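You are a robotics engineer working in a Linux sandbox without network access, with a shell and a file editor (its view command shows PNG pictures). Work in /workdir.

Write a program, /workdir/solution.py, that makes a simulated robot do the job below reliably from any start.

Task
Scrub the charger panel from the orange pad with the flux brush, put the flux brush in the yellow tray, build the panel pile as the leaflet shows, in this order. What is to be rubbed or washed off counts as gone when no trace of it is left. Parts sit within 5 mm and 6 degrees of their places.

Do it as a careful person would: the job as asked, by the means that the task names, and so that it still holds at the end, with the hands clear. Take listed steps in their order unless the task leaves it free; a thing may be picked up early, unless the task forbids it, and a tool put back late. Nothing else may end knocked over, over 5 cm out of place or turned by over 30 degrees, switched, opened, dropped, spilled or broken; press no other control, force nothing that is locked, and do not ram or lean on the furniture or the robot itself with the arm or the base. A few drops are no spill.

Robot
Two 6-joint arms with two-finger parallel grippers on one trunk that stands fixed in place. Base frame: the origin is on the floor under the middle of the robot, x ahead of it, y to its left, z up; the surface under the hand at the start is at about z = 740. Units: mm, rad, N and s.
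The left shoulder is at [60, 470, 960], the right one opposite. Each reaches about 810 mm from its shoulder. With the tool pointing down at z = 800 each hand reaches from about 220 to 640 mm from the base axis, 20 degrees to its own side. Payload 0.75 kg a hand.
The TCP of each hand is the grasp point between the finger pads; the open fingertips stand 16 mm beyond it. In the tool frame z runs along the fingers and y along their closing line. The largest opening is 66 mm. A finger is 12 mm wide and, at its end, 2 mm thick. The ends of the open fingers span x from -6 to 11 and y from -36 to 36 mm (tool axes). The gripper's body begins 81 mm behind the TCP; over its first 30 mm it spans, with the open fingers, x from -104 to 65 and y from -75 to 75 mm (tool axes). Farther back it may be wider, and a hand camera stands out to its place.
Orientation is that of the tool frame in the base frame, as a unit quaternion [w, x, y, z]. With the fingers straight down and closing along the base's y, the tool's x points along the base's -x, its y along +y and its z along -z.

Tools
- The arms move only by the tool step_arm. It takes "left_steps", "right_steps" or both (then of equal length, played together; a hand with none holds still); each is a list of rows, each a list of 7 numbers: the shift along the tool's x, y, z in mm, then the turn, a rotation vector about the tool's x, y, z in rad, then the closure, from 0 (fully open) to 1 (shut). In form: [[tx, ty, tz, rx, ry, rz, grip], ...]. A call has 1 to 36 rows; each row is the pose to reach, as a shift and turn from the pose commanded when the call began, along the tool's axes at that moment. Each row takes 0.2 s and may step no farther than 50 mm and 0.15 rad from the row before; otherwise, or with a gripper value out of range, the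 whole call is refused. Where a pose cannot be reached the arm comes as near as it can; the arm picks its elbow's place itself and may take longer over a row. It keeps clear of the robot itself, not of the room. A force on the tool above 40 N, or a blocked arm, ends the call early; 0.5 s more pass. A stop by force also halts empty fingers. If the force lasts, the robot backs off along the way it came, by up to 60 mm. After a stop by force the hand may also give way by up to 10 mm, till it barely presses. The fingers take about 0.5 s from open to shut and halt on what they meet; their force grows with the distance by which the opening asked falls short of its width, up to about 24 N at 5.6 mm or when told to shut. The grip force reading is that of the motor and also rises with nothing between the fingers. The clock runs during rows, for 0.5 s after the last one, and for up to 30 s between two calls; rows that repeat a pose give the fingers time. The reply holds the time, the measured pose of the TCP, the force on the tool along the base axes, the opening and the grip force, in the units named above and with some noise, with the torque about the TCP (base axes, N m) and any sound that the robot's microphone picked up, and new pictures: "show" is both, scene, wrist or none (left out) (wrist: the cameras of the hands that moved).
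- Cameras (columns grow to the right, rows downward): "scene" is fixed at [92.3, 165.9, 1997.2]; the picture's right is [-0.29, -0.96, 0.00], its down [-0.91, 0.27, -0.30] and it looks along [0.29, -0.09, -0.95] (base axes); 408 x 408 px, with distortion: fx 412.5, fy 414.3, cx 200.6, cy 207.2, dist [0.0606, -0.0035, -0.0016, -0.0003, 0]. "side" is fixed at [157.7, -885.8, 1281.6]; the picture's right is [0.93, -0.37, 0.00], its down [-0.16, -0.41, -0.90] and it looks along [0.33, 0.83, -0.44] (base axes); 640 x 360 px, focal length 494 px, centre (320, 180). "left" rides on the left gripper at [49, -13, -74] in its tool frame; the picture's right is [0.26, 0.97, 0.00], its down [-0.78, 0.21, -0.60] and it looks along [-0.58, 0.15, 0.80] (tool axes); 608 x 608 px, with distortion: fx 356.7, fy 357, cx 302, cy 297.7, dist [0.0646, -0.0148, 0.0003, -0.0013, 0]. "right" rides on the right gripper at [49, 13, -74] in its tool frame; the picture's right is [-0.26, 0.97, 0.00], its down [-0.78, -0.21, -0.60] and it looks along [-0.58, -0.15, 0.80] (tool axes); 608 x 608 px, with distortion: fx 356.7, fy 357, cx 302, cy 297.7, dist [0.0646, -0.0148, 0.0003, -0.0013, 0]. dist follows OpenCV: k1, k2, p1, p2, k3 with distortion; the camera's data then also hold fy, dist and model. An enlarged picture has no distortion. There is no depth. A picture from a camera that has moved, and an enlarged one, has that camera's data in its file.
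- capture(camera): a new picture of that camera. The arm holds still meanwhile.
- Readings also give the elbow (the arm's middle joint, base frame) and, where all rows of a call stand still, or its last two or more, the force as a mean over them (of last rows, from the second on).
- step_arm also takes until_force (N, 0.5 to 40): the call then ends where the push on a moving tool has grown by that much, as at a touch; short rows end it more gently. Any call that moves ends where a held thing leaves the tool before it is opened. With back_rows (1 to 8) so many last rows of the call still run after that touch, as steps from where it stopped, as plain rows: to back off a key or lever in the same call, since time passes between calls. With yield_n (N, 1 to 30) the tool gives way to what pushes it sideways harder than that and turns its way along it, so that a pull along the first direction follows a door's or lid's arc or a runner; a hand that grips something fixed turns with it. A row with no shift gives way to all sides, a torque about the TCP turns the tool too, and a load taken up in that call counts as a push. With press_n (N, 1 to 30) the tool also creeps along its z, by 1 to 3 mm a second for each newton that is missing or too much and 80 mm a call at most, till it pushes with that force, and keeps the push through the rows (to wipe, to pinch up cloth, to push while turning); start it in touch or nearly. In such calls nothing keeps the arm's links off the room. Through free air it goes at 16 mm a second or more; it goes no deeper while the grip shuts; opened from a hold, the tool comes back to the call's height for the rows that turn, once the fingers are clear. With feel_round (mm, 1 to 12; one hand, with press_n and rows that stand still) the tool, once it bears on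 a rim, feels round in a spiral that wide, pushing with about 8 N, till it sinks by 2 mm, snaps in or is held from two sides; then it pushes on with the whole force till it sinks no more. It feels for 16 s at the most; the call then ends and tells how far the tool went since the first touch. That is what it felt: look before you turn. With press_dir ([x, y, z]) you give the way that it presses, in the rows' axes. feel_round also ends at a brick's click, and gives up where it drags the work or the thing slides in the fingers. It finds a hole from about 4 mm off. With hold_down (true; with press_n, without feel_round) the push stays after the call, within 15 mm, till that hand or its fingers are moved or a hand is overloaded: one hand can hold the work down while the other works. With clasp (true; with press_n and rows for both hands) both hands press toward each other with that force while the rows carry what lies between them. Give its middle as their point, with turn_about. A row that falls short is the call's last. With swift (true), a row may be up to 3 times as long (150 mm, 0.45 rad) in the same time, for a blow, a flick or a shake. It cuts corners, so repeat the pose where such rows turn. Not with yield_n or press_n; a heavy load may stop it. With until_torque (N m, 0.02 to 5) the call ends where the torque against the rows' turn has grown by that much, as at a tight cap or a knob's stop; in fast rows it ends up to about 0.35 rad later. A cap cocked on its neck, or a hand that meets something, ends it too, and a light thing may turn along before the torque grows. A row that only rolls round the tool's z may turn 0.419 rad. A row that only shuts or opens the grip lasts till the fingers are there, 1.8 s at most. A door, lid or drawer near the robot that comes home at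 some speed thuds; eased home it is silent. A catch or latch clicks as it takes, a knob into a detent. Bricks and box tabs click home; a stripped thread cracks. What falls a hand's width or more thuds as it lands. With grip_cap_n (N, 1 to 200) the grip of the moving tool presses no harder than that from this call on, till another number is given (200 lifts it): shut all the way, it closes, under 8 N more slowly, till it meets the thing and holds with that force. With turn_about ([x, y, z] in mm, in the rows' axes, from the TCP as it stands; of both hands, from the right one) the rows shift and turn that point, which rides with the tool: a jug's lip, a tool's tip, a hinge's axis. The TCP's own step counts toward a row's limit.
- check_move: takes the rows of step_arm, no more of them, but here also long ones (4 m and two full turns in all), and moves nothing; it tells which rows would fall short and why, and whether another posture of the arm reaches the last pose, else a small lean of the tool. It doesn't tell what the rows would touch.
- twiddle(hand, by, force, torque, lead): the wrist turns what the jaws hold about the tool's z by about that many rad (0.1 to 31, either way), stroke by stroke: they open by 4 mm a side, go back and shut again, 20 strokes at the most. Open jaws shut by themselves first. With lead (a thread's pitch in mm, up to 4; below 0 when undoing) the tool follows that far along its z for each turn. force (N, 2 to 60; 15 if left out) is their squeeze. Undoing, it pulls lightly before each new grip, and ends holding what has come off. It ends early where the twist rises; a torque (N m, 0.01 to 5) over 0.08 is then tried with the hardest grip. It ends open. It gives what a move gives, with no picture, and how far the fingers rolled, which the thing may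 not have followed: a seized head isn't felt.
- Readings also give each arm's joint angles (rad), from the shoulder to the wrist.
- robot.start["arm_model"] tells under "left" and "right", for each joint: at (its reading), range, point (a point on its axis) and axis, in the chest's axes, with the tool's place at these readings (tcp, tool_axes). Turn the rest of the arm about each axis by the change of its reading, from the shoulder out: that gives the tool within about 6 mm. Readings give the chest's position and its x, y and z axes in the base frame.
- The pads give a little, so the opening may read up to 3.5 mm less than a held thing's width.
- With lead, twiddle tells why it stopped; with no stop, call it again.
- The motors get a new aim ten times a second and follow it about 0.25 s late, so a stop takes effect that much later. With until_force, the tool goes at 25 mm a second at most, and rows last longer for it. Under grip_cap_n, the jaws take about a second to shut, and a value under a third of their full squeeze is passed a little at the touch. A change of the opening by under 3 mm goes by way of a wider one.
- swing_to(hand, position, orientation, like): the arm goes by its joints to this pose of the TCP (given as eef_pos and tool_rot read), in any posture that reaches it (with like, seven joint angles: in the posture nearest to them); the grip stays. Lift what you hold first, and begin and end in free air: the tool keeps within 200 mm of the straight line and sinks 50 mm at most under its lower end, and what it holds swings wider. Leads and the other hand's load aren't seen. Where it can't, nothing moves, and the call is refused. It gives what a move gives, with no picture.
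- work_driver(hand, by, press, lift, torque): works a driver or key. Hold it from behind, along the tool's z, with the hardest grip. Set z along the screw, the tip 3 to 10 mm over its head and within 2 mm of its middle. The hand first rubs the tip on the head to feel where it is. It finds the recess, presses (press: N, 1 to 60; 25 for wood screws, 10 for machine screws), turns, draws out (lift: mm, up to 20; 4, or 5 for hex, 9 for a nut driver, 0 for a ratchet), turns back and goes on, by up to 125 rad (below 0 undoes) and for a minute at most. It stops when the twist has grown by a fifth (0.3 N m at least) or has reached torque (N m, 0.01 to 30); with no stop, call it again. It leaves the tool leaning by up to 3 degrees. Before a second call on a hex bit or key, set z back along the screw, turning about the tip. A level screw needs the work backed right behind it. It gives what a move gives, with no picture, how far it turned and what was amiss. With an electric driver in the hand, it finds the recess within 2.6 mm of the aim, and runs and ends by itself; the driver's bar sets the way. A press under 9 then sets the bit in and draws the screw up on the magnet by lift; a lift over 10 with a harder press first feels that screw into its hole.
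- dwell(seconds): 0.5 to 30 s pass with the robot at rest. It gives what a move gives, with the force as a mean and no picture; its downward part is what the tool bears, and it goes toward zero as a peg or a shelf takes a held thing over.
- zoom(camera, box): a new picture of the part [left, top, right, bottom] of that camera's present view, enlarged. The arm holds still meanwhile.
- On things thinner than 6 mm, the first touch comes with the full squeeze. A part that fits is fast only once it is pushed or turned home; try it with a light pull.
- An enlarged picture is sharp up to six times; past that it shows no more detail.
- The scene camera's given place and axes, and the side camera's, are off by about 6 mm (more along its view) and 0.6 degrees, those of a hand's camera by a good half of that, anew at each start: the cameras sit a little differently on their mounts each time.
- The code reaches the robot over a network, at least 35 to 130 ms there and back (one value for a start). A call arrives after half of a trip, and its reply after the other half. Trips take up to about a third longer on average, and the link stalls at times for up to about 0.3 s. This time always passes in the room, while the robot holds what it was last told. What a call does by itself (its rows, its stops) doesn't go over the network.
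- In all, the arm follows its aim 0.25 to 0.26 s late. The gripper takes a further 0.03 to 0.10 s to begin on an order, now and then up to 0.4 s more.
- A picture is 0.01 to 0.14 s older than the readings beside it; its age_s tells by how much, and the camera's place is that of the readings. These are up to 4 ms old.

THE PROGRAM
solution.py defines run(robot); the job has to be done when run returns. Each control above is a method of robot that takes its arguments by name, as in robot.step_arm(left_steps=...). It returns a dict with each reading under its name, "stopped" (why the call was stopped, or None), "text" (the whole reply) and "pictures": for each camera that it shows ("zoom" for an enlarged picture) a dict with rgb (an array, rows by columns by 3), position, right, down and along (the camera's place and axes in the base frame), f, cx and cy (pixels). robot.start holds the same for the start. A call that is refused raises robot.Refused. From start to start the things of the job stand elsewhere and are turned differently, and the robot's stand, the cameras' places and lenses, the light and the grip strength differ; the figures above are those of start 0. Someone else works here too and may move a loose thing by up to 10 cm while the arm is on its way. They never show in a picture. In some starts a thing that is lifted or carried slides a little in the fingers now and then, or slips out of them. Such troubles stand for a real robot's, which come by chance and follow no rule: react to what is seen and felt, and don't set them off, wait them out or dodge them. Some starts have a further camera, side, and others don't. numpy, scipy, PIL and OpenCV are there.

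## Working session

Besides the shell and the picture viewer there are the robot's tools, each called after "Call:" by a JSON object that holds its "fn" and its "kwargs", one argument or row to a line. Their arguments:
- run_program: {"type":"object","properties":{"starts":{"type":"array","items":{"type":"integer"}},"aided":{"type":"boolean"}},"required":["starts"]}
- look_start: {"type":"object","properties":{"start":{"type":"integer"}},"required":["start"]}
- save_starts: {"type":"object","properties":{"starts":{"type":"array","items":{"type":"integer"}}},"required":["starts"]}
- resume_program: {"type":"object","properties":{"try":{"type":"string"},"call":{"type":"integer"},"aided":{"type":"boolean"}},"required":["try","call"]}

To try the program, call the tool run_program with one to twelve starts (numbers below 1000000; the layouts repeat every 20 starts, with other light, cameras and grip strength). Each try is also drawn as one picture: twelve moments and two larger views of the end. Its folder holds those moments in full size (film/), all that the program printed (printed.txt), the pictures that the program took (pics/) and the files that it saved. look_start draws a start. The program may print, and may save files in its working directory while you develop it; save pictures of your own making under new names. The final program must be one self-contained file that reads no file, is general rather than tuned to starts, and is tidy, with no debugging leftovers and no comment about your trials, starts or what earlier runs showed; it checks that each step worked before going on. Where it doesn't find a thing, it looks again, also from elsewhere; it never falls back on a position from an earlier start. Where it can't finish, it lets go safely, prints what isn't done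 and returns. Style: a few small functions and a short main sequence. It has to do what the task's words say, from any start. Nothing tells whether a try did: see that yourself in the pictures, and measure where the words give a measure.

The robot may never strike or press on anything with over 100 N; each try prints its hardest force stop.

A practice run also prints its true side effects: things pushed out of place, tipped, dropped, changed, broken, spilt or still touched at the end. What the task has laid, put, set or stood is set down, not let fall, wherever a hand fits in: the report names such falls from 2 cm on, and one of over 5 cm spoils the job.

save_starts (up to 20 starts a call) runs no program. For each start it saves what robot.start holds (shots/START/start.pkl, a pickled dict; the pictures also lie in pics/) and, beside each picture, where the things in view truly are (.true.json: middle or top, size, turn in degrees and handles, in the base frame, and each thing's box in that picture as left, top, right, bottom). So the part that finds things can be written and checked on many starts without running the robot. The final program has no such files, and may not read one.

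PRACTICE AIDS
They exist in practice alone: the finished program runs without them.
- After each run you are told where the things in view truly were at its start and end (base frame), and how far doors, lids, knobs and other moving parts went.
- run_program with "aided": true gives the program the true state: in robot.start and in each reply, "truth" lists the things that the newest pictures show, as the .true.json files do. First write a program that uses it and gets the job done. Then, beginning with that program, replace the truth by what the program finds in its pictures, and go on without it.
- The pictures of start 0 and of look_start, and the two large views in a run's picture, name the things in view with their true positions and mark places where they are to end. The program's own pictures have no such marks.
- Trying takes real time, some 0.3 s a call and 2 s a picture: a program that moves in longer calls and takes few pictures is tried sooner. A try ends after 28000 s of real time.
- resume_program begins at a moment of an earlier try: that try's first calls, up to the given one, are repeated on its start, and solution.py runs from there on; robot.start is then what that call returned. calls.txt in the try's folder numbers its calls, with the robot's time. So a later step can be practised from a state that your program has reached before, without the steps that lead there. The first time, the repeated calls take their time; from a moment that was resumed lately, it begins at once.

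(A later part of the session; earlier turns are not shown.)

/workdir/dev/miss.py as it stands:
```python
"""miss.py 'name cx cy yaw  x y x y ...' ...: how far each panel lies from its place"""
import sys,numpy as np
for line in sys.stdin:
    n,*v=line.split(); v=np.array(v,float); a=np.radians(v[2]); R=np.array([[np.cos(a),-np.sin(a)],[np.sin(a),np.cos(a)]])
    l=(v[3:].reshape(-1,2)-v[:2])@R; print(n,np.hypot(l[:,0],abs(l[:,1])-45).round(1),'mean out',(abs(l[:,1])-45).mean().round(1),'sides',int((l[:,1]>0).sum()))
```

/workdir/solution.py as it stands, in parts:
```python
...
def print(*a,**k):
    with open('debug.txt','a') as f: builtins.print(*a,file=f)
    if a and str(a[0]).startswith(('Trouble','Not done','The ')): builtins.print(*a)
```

Call:
{"fn": "run_program", "kwargs": {
  "starts": [87,107]
}}

```text
start 87: the program ran to its end; ended at 894 s after 532 calls; force stops 0; side effects: none; picture: runs/053_start87/film.png
truly, at the start (base frame, mm): flux brush middle [362.0, -289.0, 747.0], turned 92.0 degrees; charger panel middle [388.0, -10.0, 754.0], turned 92.0 degrees; yellow tray top [582.0, -428.0, 744.0], turned -102.0 degrees; panel carrier middle [560.0, -7.0, 778.0], turned -88.0 degrees; charger panel middle [478.0, -248.0, 749.0], turned -93.0 degrees; charger panel middle [624.0, -229.0, 749.0], turned -97.0 degrees; separator sheet middle [586.0, 335.0, 838.0], turned 7.0 degrees; charger panel middle [367.0, 263.0, 749.0], turned -91.0 degrees; charger panel middle [502.0, 206.0, 749.0], turned -93.0 degrees; separator sheet middle [582.0, 375.0, 838.0], turned 7.0 degrees; charger panel middle [626.0, 207.0, 749.0], turned -96.0 degrees; cardboard cover middle [576.0, 418.0, 838.0], turned 7.0 degrees; orange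 pad middle [388.0, -10.0, 742.0], turned -90.0 degrees; parts bin middle [755.0, 950.0, 1010.0], turned -90.0 degrees
truly, at the end (base frame, mm): flux brush middle [585.0, -430.0, 751.0], turned 165.0 degrees; charger panel middle [515.0, -7.0, 796.0], turned -87.0 degrees; yellow tray top [582.0, -428.0, 744.0], turned -102.0 degrees; panel carrier middle [560.0, -7.0, 778.0], turned -88.0 degrees; charger panel middle [608.0, -6.0, 755.0], turned -88.0 degrees; charger panel middle [608.0, -3.0, 775.0], turned -88.0 degrees; separator sheet middle [561.0, -7.0, 765.0], turned -88.0 degrees; charger panel middle [607.0, -5.0, 796.0], turned -88.0 degrees; charger panel middle [515.0, -9.0, 775.0], turned -88.0 degrees; separator sheet middle [559.0, -8.0, 785.0], turned -88.0 degrees; charger panel middle [514.0, -7.0, 755.0], turned -88.0 degrees; cardboard cover middle [559.0, -8.0, 807.0], turned -88.0 degrees
truly, parts that move: bottom right small parts cabinet drawer slides from 0 (shut) to 125 (open) mm: 0 at the start, 0 to 0 on the way, 0 at the end; bottom third small parts cabinet drawer slides from 0 (shut) to 125 (open) mm: 0 at the start, 0 to 0 on the way, 0 at the end; bottom second small parts cabinet drawer slides from 0 (shut) to 125 (open) mm: 0 at the start, 0 to 0 on the way, 0 at the end; bottom left small parts cabinet drawer slides from 0 (shut) to 125 (open) mm: 0 at the start, 0 to 0 on the way, 0 at the end
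The panel is scrubbed, the brush lies in the tray and the pile is built.

start 107: the program ran to its end; ended at 815 s after 478 calls; force stops 0; side effects: none; picture: runs/053_start107/film.png
truly, at the start (base frame, mm): flux brush middle [362.0, -289.0, 747.0], turned 92.0 degrees; charger panel middle [388.0, -10.0, 754.0], turned 92.0 degrees; yellow tray top [582.0, -428.0, 744.0], turned -102.0 degrees; panel carrier middle [560.0, -7.0, 778.0], turned -88.0 degrees; charger panel middle [478.0, -248.0, 749.0], turned -93.0 degrees; charger panel middle [624.0, -229.0, 749.0], turned -97.0 degrees; separator sheet middle [586.0, 335.0, 838.0], turned 7.0 degrees; charger panel middle [367.0, 263.0, 749.0], turned -91.0 degrees; charger panel middle [502.0, 206.0, 749.0], turned -93.0 degrees; separator sheet middle [582.0, 375.0, 838.0], turned 7.0 degrees; charger panel middle [626.0, 207.0, 749.0], turned -96.0 degrees; cardboard cover middle [576.0, 418.0, 838.0], turned 7.0 degrees; orange pad middle [388.0, -10.0, 742.0], turned -90.0 degrees
truly, at the end (base frame, mm): flux brush middle [584.0, -428.0, 751.0], turned 165.0 degrees; charger panel middle [517.0, -10.0, 796.0], turned -88.0 degrees; yellow tray top [582.0, -428.0, 744.0], turned -102.0 degrees; panel carrier middle [560.0, -7.0, 778.0], turned -88.0 degrees; charger panel middle [608.0, -5.0, 755.0], turned -89.0 degrees; charger panel middle [606.0, -6.0, 775.0], turned -89.0 degrees; separator sheet middle [559.0, -6.0, 765.0], turned -88.0 degrees; charger panel middle [606.0, -5.0, 796.0], turned -87.0 degrees; charger panel middle [515.0, -6.0, 775.0], turned -88.0 degrees; separator sheet middle [560.0, -6.0, 785.0], turned -88.0 degrees; charger panel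 middle [517.0, -9.0, 755.0], turned -88.0 degrees; cardboard cover middle [560.0, -7.0, 807.0], turned -88.0 degrees
truly, parts that move: bottom left small parts cabinet drawer slides from 0 (shut) to 125 (open) mm: 0 at the start, 0 to 0 on the way, 0 at the end; bottom second small parts cabinet drawer slides from 0 (shut) to 125 (open) mm: 0 at the start, 0 to 0 on the way, 0 at the end; bottom right small parts cabinet drawer slides from 0 (shut) to 125 (open) mm: 0 at the start, 0 to 0 on the way, 0 at the end; bottom third small parts cabinet drawer slides from 0 (shut) to 125 (open) mm: 0 at the start, 0 to 0 on the way, 0 at the end
The panel is scrubbed, the brush lies in the tray and the pile is built.
```

```bash
cd /workdir; for s in 87 107; do echo == $s; grep -E "next|off panel|aim off|Trouble|=====" runs/053_start$s/debug.txt | cut -c1-120; done; awk '/===== step 3/,/===== step 4/' runs/053_start87/debug.txt | cut -c1-130 | head -70
```

```text
== 87
===== step 0 t=0.0 calls=0 cpu=0 wall=06:57:09
===== step 1 t=137.8 calls=50 cpu=46 wall=06:59:33
===== step 2 t=336.7 calls=148 cpu=54 wall=07:04:18
===== step 3 t=379.1 calls=172 cpu=56 wall=07:05:20
next stack [ 487.1 -245.3  740.    -0.    -0.    -1.6] ['right', 18, '']
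aim off [0. 0. 0.]
off panel [-0.87 48.18  6.    0.   -0.   -0.39]
next stack [630.  212.  740.   -0.   -0.   -1.7] ['left', 10, '']
aim off [-0. -0.  0.]
off panel [-0.9  48.43  6.    0.   -0.   -0.41]
off panel [ -0.98 -45.88   6.     0.    -0.    -0.06]
next stack [614.5   0.6 746.    0.   -0.   -1.5] ['right', 18, '']
aim off [-0.8  -0.33  0.  ]
off panel [ 1.75 47.77  6.    0.   -0.   -0.42]
off panel [ -0.99 -46.19   6.     0.    -0.    -0.05]
===== step 4 t=515.5 calls=272 cpu=68 wall=07:08:16
===== step 5 t=556.9 calls=296 cpu=71 wall=07:09:10
next stack [ 633.1 -224.7  740.    -0.    -0.    -1.7] ['right', 18, '']
aim off [-0.  0.  0.]
off panel [-1.46 47.79 26.2   0.   -0.    0.14]
next stack [505.6 209.6 740.   -0.   -0.   -1.6] ['left', 10, '']
aim off [ 0. -0.  0.]
off panel [ -3.1  -46.88  26.2    0.    -0.     0.09]
off panel [-1.51 47.75 26.2   0.   -0.    0.14]
next stack [519.4  -1.5 766.2   0.   -0.   -1.5] ['right', 6, '']
aim off [ 0.34 -1.02  0.  ]
off panel [  0.98 -45.19  26.2    0.    -0.     0.36]
off panel [-1.58 47.8  26.2   0.   -0.    0.14]
===== step 6 t=679.7 calls=383 cpu=83 wall=07:12:01
===== step 7 t=717.1 calls=406 cpu=85 wall=07:13:11
next stack [370.  264.9 740.   -0.   -0.   -1.6] ['left', 18, '']
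aim off [ 0. -0.  0.]
off panel [-0.64 46.35 46.4  -0.    0.    0.19]
next turn_over [393.2  -7.1 762.6   2.2   2.3  -0. ] ['right', '', '', '', '', '']
off panel [-0.62 46.33 46.4  -0.    0.    0.18]
next stack [396.6  -9.2 745.   -0.   -0.   -1.5] ['right', 6, '']
aim off [0. 0. 0.]
off panel [ -1.5  -45.57  46.4    0.     0.     0.69]
off panel [-0.57 46.33 46.4  -0.    0.    0.21]
===== step 8 t=850.6 calls=499 cpu=99 wall=07:17:15
===== step 9 t=892.6 calls=526 cpu=102 wall=07:18:19
== 107
===== step 0 t=0.0 calls=0 cpu=0 wall=06:57:09
===== step 1 t=139.7 calls=51 cpu=47 wall=06:59:34
===== step 2 t=358.5 calls=164 cpu=54 wall=07:04:23
===== step 3 t=402.2 calls=189 cpu=56 wall=07:05:20
next stack [ 488.1 -246.6  740.    -0.    -0.    -1.6] ['right', 18, '']
aim off [0. 0. 0.]
off panel [ 0.09 47.88  6.   -0.   -0.   -1.09]
next stack [632.3 209.5 740.    0.   -0.   -1.7] ['left', 10, '']
aim off [-0. -0.  0.]
off panel [ 0.23 48.13  6.    0.   -0.   -1.12]
off panel [  1.16 -43.79   6.     0.    -0.     0.48]
===== step 4 t=484.9 calls=249 cpu=65 wall=07:07:07
===== step 5 t=527.4 calls=275 cpu=67 wall=07:07:58
next stack [ 634.2 -226.6  740.    -0.    -0.    -1.7] ['right', 18, '']
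aim off [-0.  0.  0.]
off panel [ 1.66 46.38 26.2   0.   -0.   -0.46]
next stack [507.2 207.4 740.   -0.   -0.   -1.6] ['left', 10, '']
aim off [ 0. -0.  0.]
off panel [ -2.06 -44.83  26.2    0.    -0.     0.14]
off panel [ 1.64 46.4  26.2   0.   -0.   -0.45]
===== step 6 t=607.0 calls=333 cpu=75 wall=07:09:54
===== step 7 t=650.0 calls=362 cpu=77 wall=07:10:48
next stack [371.5 263.2 740.    0.   -0.   -1.6] ['left', 18, '']
aim off [ 0. -0.  0.]
off panel [-0.54 46.08 46.4   0.    0.    0.67]
next turn_over [394.5  -8.9 762.6   2.2   2.3   0. ] ['right', '', '', '', '', '']
off panel [-0.54 45.97 46.4   0.    0.    0.63]
next stack [397.4  -8.7 745.    0.   -0.   -1.5] ['right', 6, '']
aim off [0. 0. 0.]
off panel [  1.72 -44.38  46.4    0.     0.    -0.02]
off panel [-0.54 46.07 46.4   0.    0.    0.68]
===== step 8 t=775.2 calls=450 cpu=90 wall=07:14:16
===== step 9 t=812.9 calls=472 cpu=93 wall=07:15:23
===== step 3 t=379.1 calls=172 cpu=56 wall=07:05:20
next stack [ 487.1 -245.3  740.    -0.    -0.    -1.6] ['right', 18, '']
aim off [0. 0. 0.]
look 37 panel 59/61 [0.7 0.8 1.5 0.1 0.1 0.5]
look 38 panel 36/39 [ 0.5 -0.7  0.2  0.1  0.1 -0.2]
landed t=393 off [ 0.7 -0.7  2.   0.3 -0.2 -0.3] F [-5.2, -3.2, 7.0]
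   then t=393 off [ 0.7 -0.7  2.   0.3 -0.2 -0.3] F [-5.2, -3.2, 7.0]
width 22.8
look 39 panel 19/23 [-0.2  0.9  0.7  0.5 -0.8  0.6]
look 40 carrier 28/28 [ 0.9 -0.8 -0.   0.   0.   0. ]
look 41 panel 16/23 [ 0.2  0.2  0.4  0.1 -1.   0.3]
look 42 panel 58/58 [-2.7  0.5 -0.1  0.   0.  -0.9]
look 43 panel 58/58 [-1.  -0.1 -0.   0.   0.   0.1]
over goal t=412 off [ 0.  -0.9 -0.4 -0.2 -0.1 -0.1] F [7.7, 7.7, -3.1]
landed t=413 off [ 0.5  1.   5.4  0.5 -0.3 -0.1] F [-11.3, -10.2, 4.4]
   then t=414 off [ 1.   1.2  3.   0.3 -0.3 -0. ] F [-17.1, -16.0, 5.9]
look 44 carrier 45/46 [ 0.8 -0.4 -0.   0.   0.   0.1]
off carrier [ 0.  0. -0.  0. -0.  0.]
look 45 panel 79/79 [ 3.   0.6 -0.   0.   0.  -0.3]
off panel [-0.87 48.18  6.    0.   -0.   -0.39]
next stack [630.  212.  740.   -0.   -0.   -1.7] ['left', 10, '']
aim off [-0. -0.  0.]
look 46 panel 67/67 [ 0.4 -1.3 -0.8  0.2 -0.  -0.1]
look 47 panel 41/41 [-0.  -0.4  0.5 -0.2 -0.3 -0. ]
landed t=440 off [ 0.3 -0.3  1.4 -0.3 -0.2  0.2] F [-9.4, 5.6, 5.9]
   then t=440 off [ 0.3 -0.3  1.4 -0.3 -0.2  0.2] F [-9.4, 5.6, 5.9]
width 17.4
look 48 panel 38/38 [ 0.5 -3.3 -0.9 -0.1  0.5 -0.1]
look 49 carrier 31/31 [-0.3 -0.2 -0.   0.   0.   0. ]
look 50 panel 36/38 [ 0.  -0.1 -0.2 -0.   0.2 -0.1]
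look 51 panel 33/33 [ 0.2  1.1 -0.   0.  -0.   0.2]
look 52 panel 34/34 [ 0.1 -1.3 -0.   0.  -0.  -0.1]
over goal t=454 off [ 0.3 -0.2  0.7 -0.   0.1  0.2] F [-0.8, 0.5, -4.7]
landed t=456 off [-0.3  0.7 -1.9  0.1  0.  -0.1] F [-4.5, 7.4, 5.1]
   then t=456 off [-0.3  0.7 -1.9  0.1  0.  -0.1] F [-4.5, 7.4, 5.1]
look 53 carrier 46/46 [-0.3 -0.  -0.   0.   0.   0. ]
off carrier [ 0.  0.  0. -0.  0. -0.]
look 54 panel 79/79 [-0.  0. -0.  0.  0.  0.]
off panel [-0.9  48.43  6.    0.   -0.   -0.41]
look 55 panel 78/78 [-0.2  0.9 -0.   0.  -0.  -0. ]
off panel [ -0.98 -45.88   6.     0.    -0.    -0.06]
next stack [614.5   0.6 746.    0.   -0.   -1.5] ['right', 18, '']
aim off [-0.8  -0.33  0.  ]
look 56 panel 60/63 [ 1.1  1.   2.5 -0.  -0.1  0.3]
look 57 panel 35/39 [ 0.4  0.3 -0.5  0.2  0.1  0.1]
landed t=484 off [ 0.8 -0.2  2.3  0.1 -0.1 -0. ] F [-7.6, -7.3, 4.5]
   then t=484 off [ 1.4 -0.   1.6  0.1 -0.2 -0. ] F [-16.0, -15.0, 6.6]
width 22.6
look 58 panel 17/24 [ 0.6  2.4  1.4  0.5 -2.4  0.6]
look 59 carrier 29/29 [ 0.3 -0.4 -0.   0.   0.  -0.1]
look 60 panel 19/23 [ 0.5 -0.2 -0.1 -0.2  0.1 -0.7]
look 61 panel 57/57 [-3.1  0.1 -0.   0.   0.1 -0.1]
look 62 panel 58/58 [-0.7  0.5 -0.   0.   0.   0. ]
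over goal t=503 off [-0.4 -1.1 -1.6  0.1  0.4 -0.2] F [-14.1, -13.1, 1.9]
landed t=505 off [ 1.4 -0.6  5.1  0.2 -0.2 -0.1] F [-9.5, -8.8, 4.7]
   then t=506 off [ 1.1  0.5  3.9  0.4 -0.5 -0.2] F [-7.0, -5.3, 5.5]
look 63 carrier 45/46 [ 0.3 -0.  -0.   0.   0.  -0. ]
off carrier [ 0.  0.  0. -0.  0.  0.]
look 64 panel 79/79 [ 3.  -1.3 -0.   0.  -0.  -0.4]
off panel [ 1.75 47.77  6.    0.   -0.   -0.42]
look 65 panel 78/78 [ 0. -0. -0.  0. -0.  0.]
off panel [ -0.99 -46.19   6.     0.    -0.    -0.05]
===== step 4 t=515.5 calls=272 cpu=68 wall=07:08:16
```

```bash
cd /workdir && python dev/final.py && python -c "import solution" && grep -n -i -E "debug|SAY\(|NOTE\(|SNAP\(|TRUE\(|STEP\(|LOG\(|open\(|pickle|truth|trial|start [0-9]|earlier run|imwrite|imread|sleep" solution.py; grep -n "print(" solution.py; cat dev/final.py; python - <<'E'
import ast
t=ast.parse(open('/workdir/solution.py').read())
fs=[(n.end_lineno-n.lineno+1,n.name) for n in ast.walk(t) if isinstance(n,ast.FunctionDef)]
print(len(fs),sorted(fs)[-12:])
E
grep -n "#" solution.py | grep -v -- "-----" | cut -c1-170
```

```text
unused def run
undefined set()
2044 lines, longest 154
284:        ratio = np.subtract(*(np.log(cv2.GaussianBlur(np.float32(view.rgb), (0, 0), 0.7) + 25) for view in (self, old)))
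369:    logs = np.log(np.float32(rgb) + 50)
2028:                step(cell)
1042:    print(f'The {first.kind} was not found again.')
2031:            print(f'Trouble: {trouble}.')
2043:            return print('Not done:', '; '.join(name for _, name in steps[number:]))
2044:    print('The panel is scrubbed, the brush lies in the tray and the pile is built.')
"""final.py: join src/*.py without the debugging hooks into solution.py, and list names that are never used."""
import ast, glob, re, collections
src = ''.join(open(f).read() for f in sorted(glob.glob('/workdir/src/[a-z]_*.py')))
hook = re.compile(r'^\s*(DEBUG|NOTE|SNAP|SAY|TRUE|STEP)\(')
text = ''.join(l for l in src.splitlines(True) if not hook.match(l))
text = re.sub(r'\n{4,}', '\n\n\n', text)
tree = ast.parse(text)
assert not re.search(r'DEBUG|NOTE|SNAP|SAY|TRUE|STEP\(', text)
uses = collections.Counter(n.id for n in ast.walk(tree) if isinstance(n, ast.Name) and isinstance(n.ctx, ast.Load))
attrs = collections.Counter(n.attr for n in ast.walk(tree) if isinstance(n, ast.Attribute) and isinstance(n.ctx, ast.Load))
for n in ast.walk(tree):
    if isinstance(n, (ast.FunctionDef, ast.ClassDef)) and not uses[n.name] and not attrs[n.name] and not n.name.startswith('__'):
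        print('unused def', n.name)
    if isinstance(n, (ast.Import, ast.ImportFrom)):
        for a in n.names:
            if not uses[a.asname or a.name]: print('unused import', a.name)
    if isinstance(n, ast.FunctionDef):
        loads = {m.id for m in ast.walk(n) if isinstance(m, ast.Name) and isinstance(m.ctx, ast.Load)}
        stores = {m.id for m in ast.walk(n) if isinstance(m, ast.Name) and isinstance(m.ctx, ast.Store)} | {a.arg for a in n.args.args}
        for name in stores - loads - {'_', 'self', 'cls'}: print('unused in', n.name, ':', name)
for n in tree.body:
    if isinstance(n, ast.Assign):
        for m in ast.walk(n.targets[0]):
            if isinstance(m, ast.Name) and not uses[m.id]: print('unused global', m.id)
import builtins
defined = {n.id for n in ast.walk(tree) if isinstance(n, ast.Name) and isinstance(n.ctx, ast.Store)} | set(dir(builtins))
defined |= {n.name for n in ast.walk(tree) if isinstance(n, (ast.FunctionDef, ast.ClassDef, ast.ExceptHandler))} | {n.arg for n in ast.walk(tree) if isinstance(n, ast.arg)}
defined |= {a.asname or a.name for n in ast.walk(tree) if isinstance(n, (ast.Import, ast.ImportFrom)) for a in n.names}
print('undefined', set(uses) - defined)
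open('/workdir/solution.py', 'w').write(text)
print(len(text.splitlines()), 'lines, longest', max(map(len, text.splitlines())))
215 [(18, 'survey'), (19, 'scrub_patches'), (20, 'lay'), (20, 'match'), (21, 'draw'), (21, 'fit'), (22, 'pull_nearer'), (26, 'calibrate'), (28, 'adjust'), (28, 'choose'), (28, 'panel_model'), (38, 'route')]
84:    parts: list        # coloured prisms, to draw it
85:    marks: list        # points that show well in a picture
86:    blocks: list       # boxes (low corner, high corner) to keep clear of
87:    back: tuple = ()   # further parts, and other marks, for a view of its underside
94:    doubted: np.ndarray = None     # its pose when a picture last seemed to show it gone
95:    fallen: bool = False           # it lies on other things or leans on them
96:    aim_off: np.ndarray = 0        # how far beside its place it was last aimed
429:    D: np.ndarray            # the motion that takes the things to where they are seen
556:        self.errors = np.zeros(12)           # offsets of the six joints and of the camera on its mount
1155:    G: np.ndarray        # the tool's pose in the thing's frame
1157:    widths: tuple        # the least and the most that the shut fingers may read
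1396:    point: tuple         # where the fingers cross the edge, in the thing's frame
1397:    inward: tuple        # the way from there into the plate
1398:    span: float          # how far off the opposite support is
1399:    sink: float          # how far below the laid plate the lower finger can go
1400:    angle: float         # of the fingers, in the plate's plane
1401:    side: int            # on which side of the plate the tool's y axis lies
```

```bash
cd /workdir && awk '/^# -+ /{p=0} /^# -+ .*(plates|edge|sheet|pinch)/{p=1} p' solution.py | head -260; grep -n "^# ---" solution.py
```

```text
# ---------------------------------------------------------------- plates pinched at an edge

@dataclass
class Pinch:
    point: tuple         # where the fingers cross the edge, in the thing's frame
    inward: tuple        # the way from there into the plate
    span: float          # how far off the opposite support is
    sink: float          # how far below the laid plate the lower finger can go
    angle: float         # of the fingers, in the plate's plane
    side: int            # on which side of the plate the tool's y axis lies
    widths = (0.4, 6)

    def edge(self, T):
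        """A frame on the edge of the plate lying at T: x into the plate, z up."""
        normal = T[:3, 2] * np.sign(T[2, 2])
        return axes(apply(T, self.point), normal, np.cross(normal, T[:3, :3] @ self.inward))

    @property
    def G(self):
        tips = np.add(self.point, np.multiply(self.inward, 14))
        return axes(tips, rot(UP * self.angle) @ self.inward, UP * self.side) @ pose((-2.5, 0, -16))


def hinged(span, tilt, drop=0.0):
    """An edge's pose in its frame when the plate is tilted about its opposite support, which lies `drop` lower."""
    return pose((span, 0, -drop), (0, tilt, 0)) @ pose((-span, 0, drop))


def laying(pinch, G, goal, tilt, steep, height):
    """Tool poses that bring the far edge down first, then lower the near edge on the lower finger and draw out."""
    E = pinch.edge(goal)
    local = inv(E) @ goal @ G
    depth, way = apply(local, (2.5, 0, 16))[0], E[:3, 0]
    down = E @ hinged(pinch.span, tilt) @ local
    low, free = [E @ pose(tip, (0, steep, 0)) @ pose((-depth, 0, WIDE / 2)) @ local
                 for tip in ((min(depth, 14), 0, 3 - pinch.sink / 5), (min(depth, 14) / 2.5, 0, 3 - pinch.sink))]
    return [raised(down, height), down, low, free, pose(-16 * way + UP) @ free, pose(-33 * way + 45 * UP) @ free]


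def best_laying(cell, arm, pinch, goal, blocks, least):
    """The flattest way to lay a plate at its goal that leaves the arm room, as (cost, tilt, steep)."""
    best, height, G = (np.inf, 0, 0), clear_height(cell, goal), pinch.G
    for tilt in np.arange(10, 51, 5) * DEG:
        above, down = laying(pinch, G, goal, tilt, tilt, height)[:2]
        first = room(arm, [above, down], blocks, opening=0, skip=3)
        if first < 5:
            continue
        for steep in max(tilt, least) + np.arange(0, 25, 6) * DEG:
            low, *leaving = laying(pinch, G, goal, tilt, steep, height)[2:]
            gap = min(first, room(arm, [down, *between(down, low, 30, 0.2), *leaving], blocks, opening=WIDE, skip=4) + 4)
            if gap >= 5 and steep < tilt + 30 * DEG:
                best = min(best, ((tilt + steep) / DEG / 3 + 2 * max(14 - gap, 0), tilt, steep))
        if tilt / DEG / 1.5 > best[0]:
            break
    return best


def lay(cell, arm, pinch, goal, tilt, steep):
    def poses():
        return laying(pinch, inv(arm.in_hand), goal, tilt, steep, clear_height(cell, goal))

    arm.travel(poses()[0])
    check_below(cell, arm, goal[:3, 3])
    check_hold(cell, arm)
    measure_held(cell, arm, cell.close_up([arm.held]), arm.held.T, spread((12, 12, 0.4), (0.3, 0.3, 6)))
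    above, down, low, free, out, away = poses()
    arm.glide(raised(above, -12), pace=0.3, within=1.0)
    for T in between(raised(above, -12), raised(down, 1), 22):
        arm.glide(T, pace=0.15)
    check_hold(cell, arm)
    arm.held.T, arm.held = goal, None
    way = between(down, low, 4, 0.02)
    arm.glide(*way, openings=np.minimum(np.linspace(4, 1.3 * WIDE, len(way)), WIDE), pace=0.2)
    arm.glide(free, pace=0.1)
    held_up = arm.tool[2, 3] - free[2, 3]
    arm.glide(raised(out, held_up * (held_up > 4.5)), pace=0.2)
    arm.glide(away, pace=0.4)


LIFT_OPENINGS = np.linspace(36, 6, 7)


def panel_pinches():
    """The places on a panel's edges where a finger fits in between the parts, with their costs."""
    long_edges = [(-43, ((-7.5, 0), (-3, -20), (-12.5, 20), (-2, -38), (-15, 38))), (43, ((7, 0), (3, -20), (9.5, 20), (-2, -40), (10, 40)))]
    sites = [((x + step, y), (0, -np.sign(y)), 86, angle) for y, ways in long_edges for x, angle in ways for step in (0, -40, 40)]
    sites += [((80, -32), (-1, 0), 160, angle) for angle in (0, -20, 20, -40)] + [((-80, 32), (1, 0), 160, angle) for angle in (0, -20, -40)]
    return [(np.hypot(*point) / 5 + abs(angle) / 4, Pinch((*point, BOARD / 2), (*inward, 0), span, 0, angle * DEG, side))
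            for point, inward, span, angle in sites for side in (1, -1)]


def sheet_pinches(sheet, edges=((0, 1), (0, -1), (1, 0), (-1, 0))):
    """Places on a sheet's edges, with their costs. The posts cannot hold the cover back, so under it the finger sinks clear before it draws out."""
    sink = 11 if sheet.kind == 'cover' else 2
    return [(abs(along) / 10 + abs(angle) * 10, Pinch((100 * x + along * y, 93 * y + along * x, 0), (-x, -y, 0), 180 if x else 172, sink, angle, side))
            for x, y in edges for along in (-5, 5, -10, 10, -30, 30, -50, 50) for angle in np.array([0, -20, 20, -38, 38]) * DEG for side in (1, -1)]


def lifting(plate, pinch, tilt):
    """Tool poses that put the lower finger under the edge, then raise that edge about the far support till the plate lies along it."""
    E = pinch.edge(plate.T)
    local = inv(E) @ plate.T @ pinch.G
    edges = [hinged(pinch.span - 9, angle, 15)[:3, 3] for angle in np.linspace(0, tilt, len(LIFT_OPENINGS))]
    slack = np.linspace(4.5, -1, len(edges))
    poses = [E @ pose(edge, (0, tilt, 0)) @ pose((0, 0, opening / 2 - gap)) @ local for edge, opening, gap in zip(edges, LIFT_OPENINGS, slack)]
    return [backed(poses[0], 28)] + poses


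def lift_options(cell, plate, pinches):
    """The ways to pick up a plate by an edge that has room for a finger under it, best first, as (cost, arm, pinch, tilt)."""
    options = []
    for arm in cell.arms:
        blocks = cell.blocks(arm, [plate])
        for cost, pinch in pinches:
            if gaps(level(apply(pinch.edge(plate.T), [(0, 0, -5), (8, 0, -9)]), 3)[None], blocks)[0] < 0:
                continue
            ways = []
            for tilt in np.arange(0 if plate.fallen else 30, 56, 5) * DEG:
                poses = lifting(plate, pinch, tilt)
                gap = room(arm, poses + [raised(poses[-1], clear_height(cell, plate.T))], blocks, opening=LIFT_OPENINGS[0], skip=4)
                if gap > 4:
                    ways.append((cost + tilt / DEG / 2 + 2 * max(12 - gap, 0), arm, pinch, tilt))
            options += sorted(ways, key=lambda way: way[0])[:1]
    return sorted(options, key=lambda option: option[0])


def lift_by_edge(cell, arm, plate, pinch, tilt):
    approach(cell, arm, plate, lifting(plate, pinch, tilt)[0], LIFT_OPENINGS[0])
    arm.glide(lifting(plate, pinch, tilt)[0], within=2.5)
    look(cell, arm, plate)
    _, under, *rising = lifting(plate, pinch, tilt)
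    arm.glide(backed(under, 18), pace=0.2, within=1.0)
    arm.glide(under, pace=0.15)
    arm.glide(*rising, openings=LIFT_OPENINGS[1:], pace=0.15)
    grasp(arm, plate, pinch)
    arm.in_hand = inv(pinch.G)
    arm.glide(raised(arm.tool, clear_height(cell, arm.came_from)), pace=0.25)
    check_hold(cell, arm)


# ---------------------------------------------------------------- sheets

SHEET_OPENING = 26.0


def sheet_goals(T):
    """The poses in which a sheet lies the same as at T."""
    return [T @ pose(turn=turn) for turn in np.vstack([np.zeros(3), np.eye(3) * np.pi])]


def drawing_out(sheet, pinch):
    """Tool poses from above the standing sheet to the pinch, and up out of the rack."""
    return [sheet.T @ pose((0, way, 0)) @ pinch.G for way in (37, 0, 58)]


def draw_options(cell, sheet):
    """The ways to draw a sheet out of the rack, as (cost, arm, pinch, None)."""
    for arm in cell.arms:
        blocks = cell.blocks(arm, [sheet])
        for cost, pinch in sheet_pinches(sheet, [(0, 1)]):
            yield cost + 2 * max(8 - room(arm, drawing_out(sheet, pinch), blocks, opening=SHEET_OPENING), 0), arm, pinch, None


def draw_out(cell, arm, sheet, pinch):
    arm.travel(raised(drawing_out(sheet, pinch)[0], 25), opening=SHEET_OPENING)
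    look(cell, arm, sheet)
    above, at, up = drawing_out(sheet, pinch)
    arm.glide(above, within=2)
    arm.glide(at, pace=0.25, within=2)
    grasp(arm, sheet, pinch)
    arm.glide(up, pace=0.2)
    check_hold(cell, arm)


def snag_cost(cell, pinch, goal):
    """A cost for a lower finger that comes down near a tall part of the panels under the sheet, which it would drag along."""
    tall = np.vstack([apply(panel.T, [mark for mark in panel.model.marks if mark[2] > 12]) for panel in cell.pile[-2:]])
    return 4 * max(0, 19 - np.linalg.norm((tall - apply(pinch.edge(goal), (10, 0, 0)))[:, :2], axis=1).min())


def plan_sheet(cell, sheet, goal):
    """The best way to bring a sheet to its goal, out of the rack or from where it has fallen."""
    best = [200]
    options = draw_options(cell, sheet) if in_rack(cell, sheet) else lift_options(cell, sheet, sheet_pinches(sheet))
    for (cost, arm, pinch, lift), T in itertools.product(options, sheet_goals(goal)):
        cost += snag_cost(cell, pinch, T)
        if cost + 12 < best[0]:
            more, tilt, steep = best_laying(cell, arm, pinch, T, cell.blocks(arm, [sheet]), 22 * DEG)
            best = min(best, [cost + more, arm, pinch, lift, T, tilt, steep], key=lambda plan: plan[0])
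    if len(best) == 1:
        raise Trouble(f'no way to bring the {sheet.kind} to the carrier')
    return best[1:]


def move_sheet(cell, sheet, goal):
    arm, pinch, lift, goal, tilt, steep = plan_sheet(cell, sheet, goal)
    if lift is None:
        draw_out(cell, arm, sheet, pinch)
    else:
        lift_by_edge(cell, arm, sheet, pinch, lift)
    lay(cell, arm, pinch, goal, tilt, steep)
    arm.park()


19:# ---------------------------------------------------------------- poses
75:# ---------------------------------------------------------------- what the things look like
242:# ---------------------------------------------------------------- seeing
461:# ---------------------------------------------------------------- the arms
743:# ---------------------------------------------------------------- the workplace
1144:# ---------------------------------------------------------------- taking and setting down
1392:# ---------------------------------------------------------------- plates pinched at an edge
1532:# ---------------------------------------------------------------- sheets
1596:# ---------------------------------------------------------------- the brush
1788:# ---------------------------------------------------------------- the pile
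1954:# ---------------------------------------------------------------- the job
```

Call:
{"fn": "run_program", "kwargs": {
  "starts": [92,93,94,95,96,97,98,99]
}}

```text
start 92: the program ran to its end; ended at 899 s after 504 calls; force stops 0; side effects: none; picture: runs/054_start92/film.png
truly, at the start (base frame, mm): flux brush middle [322.0, -85.0, 747.0], turned 90.0 degrees; charger panel middle [346.0, 132.0, 754.0], turned 83.0 degrees; yellow tray top [596.0, -299.0, 744.0], turned -88.0 degrees; panel carrier middle [548.0, 140.0, 778.0], turned -83.0 degrees; charger panel middle [418.0, -103.0, 749.0], turned -94.0 degrees; charger panel middle [594.0, -130.0, 749.0], turned 41.0 degrees; separator sheet middle [549.0, 484.0, 838.0], turned -3.0 degrees; charger panel middle [340.0, 416.0, 749.0], turned -96.0 degrees; charger panel middle [453.0, 365.0, 749.0], turned -89.0 degrees; separator sheet middle [551.0, 524.0, 838.0], turned -3.0 degrees; charger panel middle [599.0, 372.0, 749.0], turned -85.0 degrees; cardboard cover middle [553.0, 568.0, 838.0], turned -3.0 degrees; orange pad middle [346.0, 132.0, 742.0], turned -99.0 degrees; sheet holder middle [551.0, 528.0, 762.0], turned -93.0 degrees
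truly, at the end (base frame, mm): flux brush middle [597.0, -296.0, 751.0], turned 179.0 degrees; charger panel middle [502.0, 135.0, 796.0], turned -83.0 degrees; yellow tray top [596.0, -299.0, 744.0], turned -88.0 degrees; panel carrier middle [548.0, 140.0, 778.0], turned -83.0 degrees; charger panel middle [500.0, 135.0, 775.0], turned -84.0 degrees; charger panel middle [594.0, 146.0, 796.0], turned -83.0 degrees; separator sheet middle [546.0, 141.0, 765.0], turned -83.0 degrees; charger panel middle [591.0, 145.0, 775.0], turned -83.0 degrees; charger panel middle [501.0, 134.0, 755.0], turned -83.0 degrees; separator sheet middle [547.0, 140.0, 785.0], turned -83.0 degrees; charger panel middle [593.0, 146.0, 755.0], turned -83.0 degrees; cardboard cover middle [546.0, 141.0, 807.0], turned 97.0 degrees
truly, parts that move: bottom right small parts cabinet drawer slides from 0 (shut) to 125 (open) mm: 0 at the start, 0 to 0 on the way, 0 at the end; bottom third small parts cabinet drawer slides from 0 (shut) to 125 (open) mm: 0 at the start, 0 to 0 on the way, 0 at the end; bottom left small parts cabinet drawer slides from 0 (shut) to 125 (open) mm: 0 at the start, 0 to 0 on the way, 0 at the end; bottom second small parts cabinet drawer slides from 0 (shut) to 125 (open) mm: 0 at the start, 0 to 0 on the way, 0 at the end
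The panel is scrubbed, the brush lies in the tray and the pile is built.

start 93: the program ran to its end; ended at 849 s after 476 calls; force stops 0; side effects: none; picture: runs/054_start93/film.png
truly, at the start (base frame, mm): flux brush middle [275.0, -313.0, 747.0], turned 97.0 degrees; charger panel middle [276.0, -27.0, 754.0], turned 90.0 degrees; yellow tray top [537.0, -436.0, 744.0], turned -84.0 degrees; panel carrier middle [481.0, -3.0, 778.0], turned -90.0 degrees; charger panel middle [383.0, -257.0, 749.0], turned 89.0 degrees; charger panel middle [546.0, -241.0, 749.0], turned -105.0 degrees; separator sheet middle [529.0, 342.0, 838.0], turned 7.0 degrees; charger panel middle [287.0, 276.0, 749.0], turned -89.0 degrees; charger panel middle [410.0, 222.0, 749.0], turned -92.0 degrees; separator sheet middle [525.0, 382.0, 838.0], turned 7.0 degrees; charger panel middle [562.0, 217.0, 749.0], turned -82.0 degrees; cardboard cover middle [520.0, 425.0, 838.0], turned 7.0 degrees; orange pad middle [276.0, -27.0, 742.0], turned -92.0 degrees; parts bin middle [655.0, 950.0, 1010.0], turned -90.0 degrees; sheet holder middle [524.0, 386.0, 762.0], turned -83.0 degrees; yellow tray middle [537.0, -436.0, 750.0], turned -84.0 degrees
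truly, at the end (base frame, mm): flux brush middle [541.0, -438.0, 751.0], turned -175.0 degrees; charger panel middle [436.0, -3.0, 796.0], turned -90.0 degrees; yellow tray top [537.0, -436.0, 744.0], turned -84.0 degrees; panel carrier middle [481.0, -3.0, 778.0], turned -90.0 degrees; charger panel middle [526.0, -4.0, 755.0], turned -90.0 degrees; charger panel middle [524.0, -6.0, 775.0], turned -90.0 degrees; separator sheet middle [479.0, -5.0, 765.0], turned -90.0 degrees; charger panel middle [433.0, -3.0, 775.0], turned -90.0 degrees; charger panel middle [527.0, -3.0, 796.0], turned -90.0 degrees; separator sheet middle [479.0, -2.0, 785.0], turned -90.0 degrees; charger panel middle [435.0, -4.0, 755.0], turned -90.0 degrees; cardboard cover middle [479.0, -4.0, 807.0], turned 90.0 degrees
truly, parts that move: bottom third small parts cabinet drawer slides from 0 (shut) to 125 (open) mm: 0 at the start, 0 to 0 on the way, 0 at the end; bottom right small parts cabinet drawer slides from 0 (shut) to 125 (open) mm: 0 at the start, 0 to 0 on the way, 0 at the end; bottom second small parts cabinet drawer slides from 0 (shut) to 125 (open) mm: 0 at the start, 0 to 0 on the way, 0 at the end; bottom left small parts cabinet drawer slides from 0 (shut) to 125 (open) mm: 0 at the start, 0 to 0 on the way, 0 at the end
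The panel is scrubbed, the brush lies in the tray and the pile is built.

start 94: the program ran to its end; ended at 943 s after 506 calls; force stops 0; side effects: none; picture: runs/054_start94/film.png
truly, at the start (base frame, mm): flux brush middle [303.0, -201.0, 747.0], turned 92.0 degrees; charger panel middle [323.0, 3.0, 754.0], turned 93.0 degrees; yellow tray top [482.0, -370.0, 744.0], turned -97.0 degrees; panel carrier middle [555.0, 28.0, 778.0], turned 0.0 degrees; charger panel middle [444.0, -196.0, 749.0], turned -87.0 degrees; charger panel middle [600.0, -195.0, 749.0], turned -17.0 degrees; separator sheet middle [583.0, 381.0, 838.0], turned 3.0 degrees; charger panel middle [323.0, 253.0, 749.0], turned -100.0 degrees; charger panel middle [446.0, 241.0, 749.0], turned -89.0 degrees; separator sheet middle [581.0, 421.0, 838.0], turned 3.0 degrees; charger panel middle [591.0, 239.0, 749.0], turned -179.0 degrees; cardboard cover middle [578.0, 464.0, 838.0], turned 3.0 degrees; orange pad middle [323.0, 3.0, 742.0], turned -89.0 degrees
truly, at the end (base frame, mm): flux brush middle [486.0, -370.0, 751.0], turned 171.0 degrees; charger panel middle [555.0, -19.0, 796.0], turned 1.0 degrees; yellow tray top [486.0, -366.0, 744.0], turned -97.0 degrees; panel carrier middle [555.0, 28.0, 778.0], turned 0.0 degrees; charger panel middle [557.0, -19.0, 755.0], turned 0.0 degrees; charger panel middle [558.0, -20.0, 775.0], turned 0.0 degrees; separator sheet middle [556.0, 27.0, 765.0], turned 0.0 degrees; charger panel middle [557.0, 72.0, 775.0], turned 0.0 degrees; charger panel middle [554.0, 74.0, 755.0], turned 1.0 degrees; separator sheet middle [555.0, 29.0, 785.0], turned 0.0 degrees; charger panel middle [555.0, 72.0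, 796.0], turned 0.0 degrees; cardboard cover middle [556.0, 29.0, 807.0], turned 0.0 degrees
truly, parts that move: bottom left small parts cabinet drawer slides from 0 (shut) to 125 (open) mm: 0 at the start, 0 to 0 on the way, 0 at the end; bottom third small parts cabinet drawer slides from 0 (shut) to 125 (open) mm: 0 at the start, 0 to 0 on the way, 0 at the end; bottom right small parts cabinet drawer slides from 0 (shut) to 125 (open) mm: 0 at the start, 0 to 0 on the way, 0 at the end; bottom second small parts cabinet drawer slides from 0 (shut) to 125 (open) mm: 0 at the start, 0 to 0 on the way, 0 at the end
The panel is scrubbed, the brush lies in the tray and the pile is built.

start 95: the program ran to its end; ended at 979 s after 549 calls; force stops 0; side effects: none; picture: runs/054_start95/film.png
truly, at the start (base frame, mm): flux brush middle [272.0, -178.0, 747.0], turned 81.0 degrees; charger panel middle [305.0, 105.0, 754.0], turned 90.0 degrees; yellow tray top [484.0, -338.0, 744.0], turned -104.0 degrees; panel carrier middle [487.0, 99.0, 778.0], turned -89.0 degrees; charger panel middle [398.0, -137.0, 749.0], turned -80.0 degrees; charger panel middle [563.0, -123.0, 749.0], turned 85.0 degrees; separator sheet middle [534.0, 438.0, 838.0], turned 1.0 degrees; charger panel middle [263.0, 344.0, 749.0], turned -90.0 degrees; charger panel middle [401.0, 316.0, 749.0], turned -94.0 degrees; separator sheet middle [533.0, 478.0, 838.0], turned 1.0 degrees; charger panel middle [627.0, 332.0, 749.0], turned 90.0 degrees; cardboard cover middle [532.0, 522.0, 838.0], turned 1.0 degrees; orange pad middle [305.0, 105.0, 742.0], turned -92.0 degrees; yellow tray middle [484.0, -338.0, 750.0], turned -104.0 degrees; sheet holder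 middle [533.0, 482.0, 762.0], turned -89.0 degrees
truly, at the end (base frame, mm): flux brush middle [483.0, -338.0, 751.0], turned 165.0 degrees; charger panel middle [442.0, 102.0, 796.0], turned -90.0 degrees; yellow tray top [484.0, -338.0, 744.0], turned -104.0 degrees; panel carrier middle [487.0, 99.0, 778.0], turned -89.0 degrees; charger panel middle [441.0, 99.0, 775.0], turned -90.0 degrees; charger panel middle [533.0, 98.0, 796.0], turned -90.0 degrees; separator sheet middle [485.0, 98.0, 765.0], turned -89.0 degrees; charger panel middle [534.0, 99.0, 755.0], turned -89.0 degrees; charger panel middle [533.0, 102.0, 775.0], turned -90.0 degrees; separator sheet middle [485.0, 99.0, 785.0], turned -89.0 degrees; charger panel middle [442.0, 98.0, 755.0], turned -89.0 degrees; cardboard cover middle [485.0, 99.0, 807.0], turned 91.0 degrees
truly, parts that move: bottom third small parts cabinet drawer slides from 0 (shut) to 125 (open) mm: 0 at the start, 0 to 0 on the way, 0 at the end; bottom right small parts cabinet drawer slides from 0 (shut) to 125 (open) mm: 0 at the start, 0 to 0 on the way, 0 at the end; third right small parts cabinet drawer slides from 0 (shut) to 125 (open) mm: 0 at the start, 0 to 0 on the way, 0 at the end; bottom left small parts cabinet drawer slides from 0 (shut) to 125 (open) mm: 0 at the start, 0 to 0 on the way, 0 at the end; third left small parts cabinet drawer slides from 0 (shut) to 125 (open) mm: 0 at the start, 0 to 0 on the way, 0 at the end
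The panel is scrubbed, the brush lies in the tray and the pile is built.

start 96: the program ran to its end; ended at 917 s after 493 calls; force stops 0; side effects: none; picture: runs/054_start96/film.png
truly, at the start (base frame, mm): flux brush middle [342.0, -208.0, 747.0], turned 89.0 degrees; charger panel middle [321.0, 56.0, 754.0], turned 92.0 degrees; yellow tray top [476.0, -394.0, 744.0], turned -81.0 degrees; panel carrier middle [540.0, 40.0, 778.0], turned -167.0 degrees; charger panel middle [453.0, -208.0, 749.0], turned -99.0 degrees; charger panel middle [576.0, -189.0, 749.0], turned -85.0 degrees; separator sheet middle [517.0, 378.0, 838.0], turned -5.0 degrees; charger panel middle [317.0, 378.0, 749.0], turned -99.0 degrees; charger panel middle [453.0, 265.0, 749.0], turned -89.0 degrees; separator sheet middle [520.0, 418.0, 838.0], turned -5.0 degrees; charger panel middle [577.0, 261.0, 749.0], turned -87.0 degrees; cardboard cover middle [524.0, 461.0, 838.0], turned -5.0 degrees; orange pad middle [321.0, 56.0, 742.0], turned -90.0 degrees
truly, at the end (base frame, mm): flux brush middle [475.0, -394.0, 751.0], turned -172.0 degrees; charger panel middle [529.0, 85.0, 796.0], turned -167.0 degrees; yellow tray top [476.0, -394.0, 744.0], turned -81.0 degrees; panel carrier middle [540.0, 40.0, 778.0], turned -167.0 degrees; charger panel middle [552.0, -4.0, 755.0], turned -166.0 degrees; charger panel middle [550.0, -3.0, 775.0], turned -167.0 degrees; separator sheet middle [539.0, 41.0, 765.0], turned 13.0 degrees; charger panel middle [531.0, 84.0, 755.0], turned -167.0 degrees; charger panel middle [531.0, 85.0, 775.0], turned -167.0 degrees; separator sheet middle [541.0, 42.0, 785.0], turned -167.0 degrees; charger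 panel middle [552.0, -4.0, 796.0], turned -167.0 degrees; cardboard cover middle [541.0, 42.0, 807.0], turned -167.0 degrees
truly, parts that move: bottom third small parts cabinet drawer slides from 0 (shut) to 125 (open) mm: 0 at the start, 0 to 0 on the way, 0 at the end; bottom right small parts cabinet drawer slides from 0 (shut) to 125 (open) mm: 0 at the start, 0 to 0 on the way, 0 at the end; third right small parts cabinet drawer slides from 0 (shut) to 125 (open) mm: 0 at the start, 0 to 0 on the way, 0 at the end; bottom second small parts cabinet drawer slides from 0 (shut) to 125 (open) mm: 0 at the start, 0 to 0 on the way, 0 at the end; bottom left small parts cabinet drawer slides from 0 (shut) to 125 (open) mm: 0 at the start, 0 to 0 on the way, 0 at the end
Trouble: the panel has slipped out of the fingers.
The panel is scrubbed, the brush lies in the tray and the pile is built.

start 97: the simulator could not run this start; take another

start 98: the program ran to its end; ended at 876 s after 482 calls; force stops 0; side effects: none; picture: runs/054_start98/film.png
truly, at the start (base frame, mm): flux brush middle [303.0, -192.0, 747.0], turned 93.0 degrees; charger panel middle [364.0, 26.0, 754.0], turned 76.0 degrees; yellow tray top [580.0, -374.0, 744.0], turned -82.0 degrees; panel carrier middle [564.0, 55.0, 778.0], turned -92.0 degrees; charger panel middle [429.0, -199.0, 749.0], turned -96.0 degrees; charger panel middle [600.0, -178.0, 749.0], turned -107.0 degrees; separator sheet middle [541.0, 401.0, 838.0], turned -1.0 degrees; charger panel middle [315.0, 236.0, 749.0], turned -89.0 degrees; charger panel middle [438.0, 281.0, 749.0], turned -96.0 degrees; separator sheet middle [542.0, 441.0, 838.0], turned -1.0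 degrees; charger panel middle [615.0, 278.0, 749.0], turned -107.0 degrees; cardboard cover middle [543.0, 485.0, 838.0], turned -1.0 degrees; orange pad middle [364.0, 26.0, 742.0], turned -106.0 degrees; sheet holder middle [542.0, 445.0, 762.0], turned -91.0 degrees
truly, at the end (base frame, mm): flux brush middle [582.0, -372.0, 751.0], turned -174.0 degrees; charger panel middle [519.0, 58.0, 796.0], turned -93.0 degrees; yellow tray top [580.0, -374.0, 744.0], turned -82.0 degrees; panel carrier middle [564.0, 55.0, 778.0], turned -92.0 degrees; charger panel middle [611.0, 52.0, 796.0], turned -92.0 degrees; charger panel middle [518.0, 57.0, 775.0], turned -93.0 degrees; separator sheet middle [564.0, 54.0, 765.0], turned -93.0 degrees; charger panel middle [518.0, 58.0, 755.0], turned -92.0 degrees; charger panel middle [610.0, 53.0, 755.0], turned -93.0 degrees; separator sheet middle [564.0, 54.0, 785.0], turned -92.0 degrees; charger panel middle [609.0, 52.0, 775.0], turned -93.0 degrees; cardboard cover middle [565.0, 56.0, 807.0], turned -92.0 degrees
truly, parts that move: bottom right small parts cabinet drawer slides from 0 (shut) to 125 (open) mm: 0 at the start, 0 to 0 on the way, 0 at the end; bottom left small parts cabinet drawer slides from 0 (shut) to 125 (open) mm: 0 at the start, 0 to 0 on the way, 0 at the end; bottom second small parts cabinet drawer slides from 0 (shut) to 125 (open) mm: 0 at the start, 0 to 0 on the way, 0 at the end
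The panel is scrubbed, the brush lies in the tray and the pile is built.

start 99: the program ran to its end; ended at 794 s after 436 calls; force stops 0; side effects: none; picture: runs/054_start99/film.png
truly, at the start (base frame, mm): flux brush middle [252.0, -319.0, 747.0], turned 88.0 degrees; charger panel middle [288.0, -60.0, 754.0], turned 92.0 degrees; yellow tray top [518.0, -486.0, 744.0], turned -86.0 degrees; panel carrier middle [467.0, -56.0, 778.0], turned -83.0 degrees; charger panel middle [386.0, -282.0, 749.0], turned -109.0 degrees; charger panel middle [533.0, -283.0, 749.0], turned -84.0 degrees; separator sheet middle [542.0, 295.0, 838.0], turned 7.0 degrees; charger panel middle [274.0, 123.0, 749.0], turned -81.0 degrees; charger panel middle [399.0, 174.0, 749.0], turned -89.0 degrees; separator sheet middle [537.0, 334.0, 838.0], turned 7.0 degrees; charger panel middle [563.0, 171.0, 749.0], turned -79.0 degrees; cardboard cover middle [532.0, 377.0, 838.0], turned 7.0 degrees; orange pad middle [288.0, -60.0, 742.0], turned -90.0 degrees; yellow tray middle [518.0, -486.0, 750.0], turned -86.0 degrees; sheet holder middle [537.0, 338.0, 762.0], turned -83.0 degrees
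truly, at the end (base frame, mm): flux brush middle [522.0, -487.0, 751.0], turned -177.0 degrees; charger panel middle [422.0, -60.0, 796.0], turned -84.0 degrees; yellow tray top [518.0, -486.0, 744.0], turned -86.0 degrees; panel carrier middle [467.0, -56.0, 778.0], turned -83.0 degrees; charger panel middle [513.0, -50.0, 755.0], turned -83.0 degrees; charger panel middle [514.0, -48.0, 775.0], turned -83.0 degrees; separator sheet middle [467.0, -54.0, 765.0], turned 97.0 degrees; charger panel middle [423.0, -59.0, 775.0], turned -83.0 degrees; charger panel middle [512.0, -50.0, 796.0], turned -83.0 degrees; separator sheet middle [465.0, -55.0, 785.0], turned -84.0 degrees; charger panel middle [420.0, -62.0, 755.0], turned -83.0 degrees; cardboard cover middle [465.0, -55.0, 807.0], turned -83.0 degrees
truly, parts that move: bottom third small parts cabinet drawer slides from 0 (shut) to 125 (open) mm: 0 at the start, 0 to 0 on the way, 0 at the end; bottom right small parts cabinet drawer slides from 0 (shut) to 125 (open) mm: 0 at the start, 0 to 0 on the way, 0 at the end; bottom left small parts cabinet drawer slides from 0 (shut) to 125 (open) mm: 0 at the start, 0 to 0 on the way, 0 at the end; bottom second small parts cabinet drawer slides from 0 (shut) to 125 (open) mm: 0 at the start, 0 to 0 on the way, 0 at the end
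The panel is scrubbed, the brush lies in the tray and the pile is built.
```

```bash
cd /workdir && cp solution.py keep/solution_054.py && python dev/miss.py <<'E'
92 548 140 -83 502 135 500 135 594 146 591 145 501 134 593 146
93 481 -3 -90 436 -3 526 -4 524 -6 433 -3 527 -3 435 -4
94 555 28 0 555 -19 557 -19 558 -20 557 72 554 74 555 72
95 487 99 -89 442 102 441 99 533 98 534 99 533 102 442 98
96 540 40 -167 529 85 552 -4 550 -3 531 84 531 85 552 -4
98 564 55 -92 519 58 611 52 518 57 518 58 610 53 609 52
99 467 -56 -83 422 -60 513 -50 514 -48 423 -59 512 -50 420 -62
E
ls -d runs/054_*; ls runs/054_start97 2>/dev/null | head; cat runs/054_start97/printed.txt 2>/dev/null | tail -5; tail -3 runs/054_start97/calls.txt 2>/dev/null; ls runs/054_start97/pics 2>/dev/null | wc -l
python dev/clean.py /tmp/clean.png 054 '92 346 132 83' '93 276 -27 90' '94 323 3 93' '95 305 105 90' '96 321 56 92' '98 364 26 76' '99 288 -60 92'
```

```text
92 [1.4 3.4 1.4 1.7 2.4 0.6] mean out 1.2 sides 3
93 [0.  1.  3.6 3.  1.  1.4] mean out 0.5 sides 3
94 [2.  2.8 4.2 2.2 1.4 1. ] mean out 1.0 sides 3
95 [3.8 1.3 2.  2.2 2.4 0.2] mean out 0.8 sides 3
96 [1.4 1.9 0.9 1.1 1.6 1.9] mean out 0.4 sides 3
98 [1.4 2.5 1.1 1.8 1.1 1.4] mean out 0.9 sides 3
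99 [1.5 1.4 3.4 2.6 0.6 2.4] mean out 1.0 sides 3
runs/054_start92
runs/054_start93
runs/054_start94
runs/054_start95
runs/054_start96
runs/054_start97
runs/054_start98
runs/054_start99
pics
printed.txt
solution.py
Trouble: the panel has slipped out of the fingers.
The panel is scrubbed, the brush lies in the tray and the pile is built.
282
```

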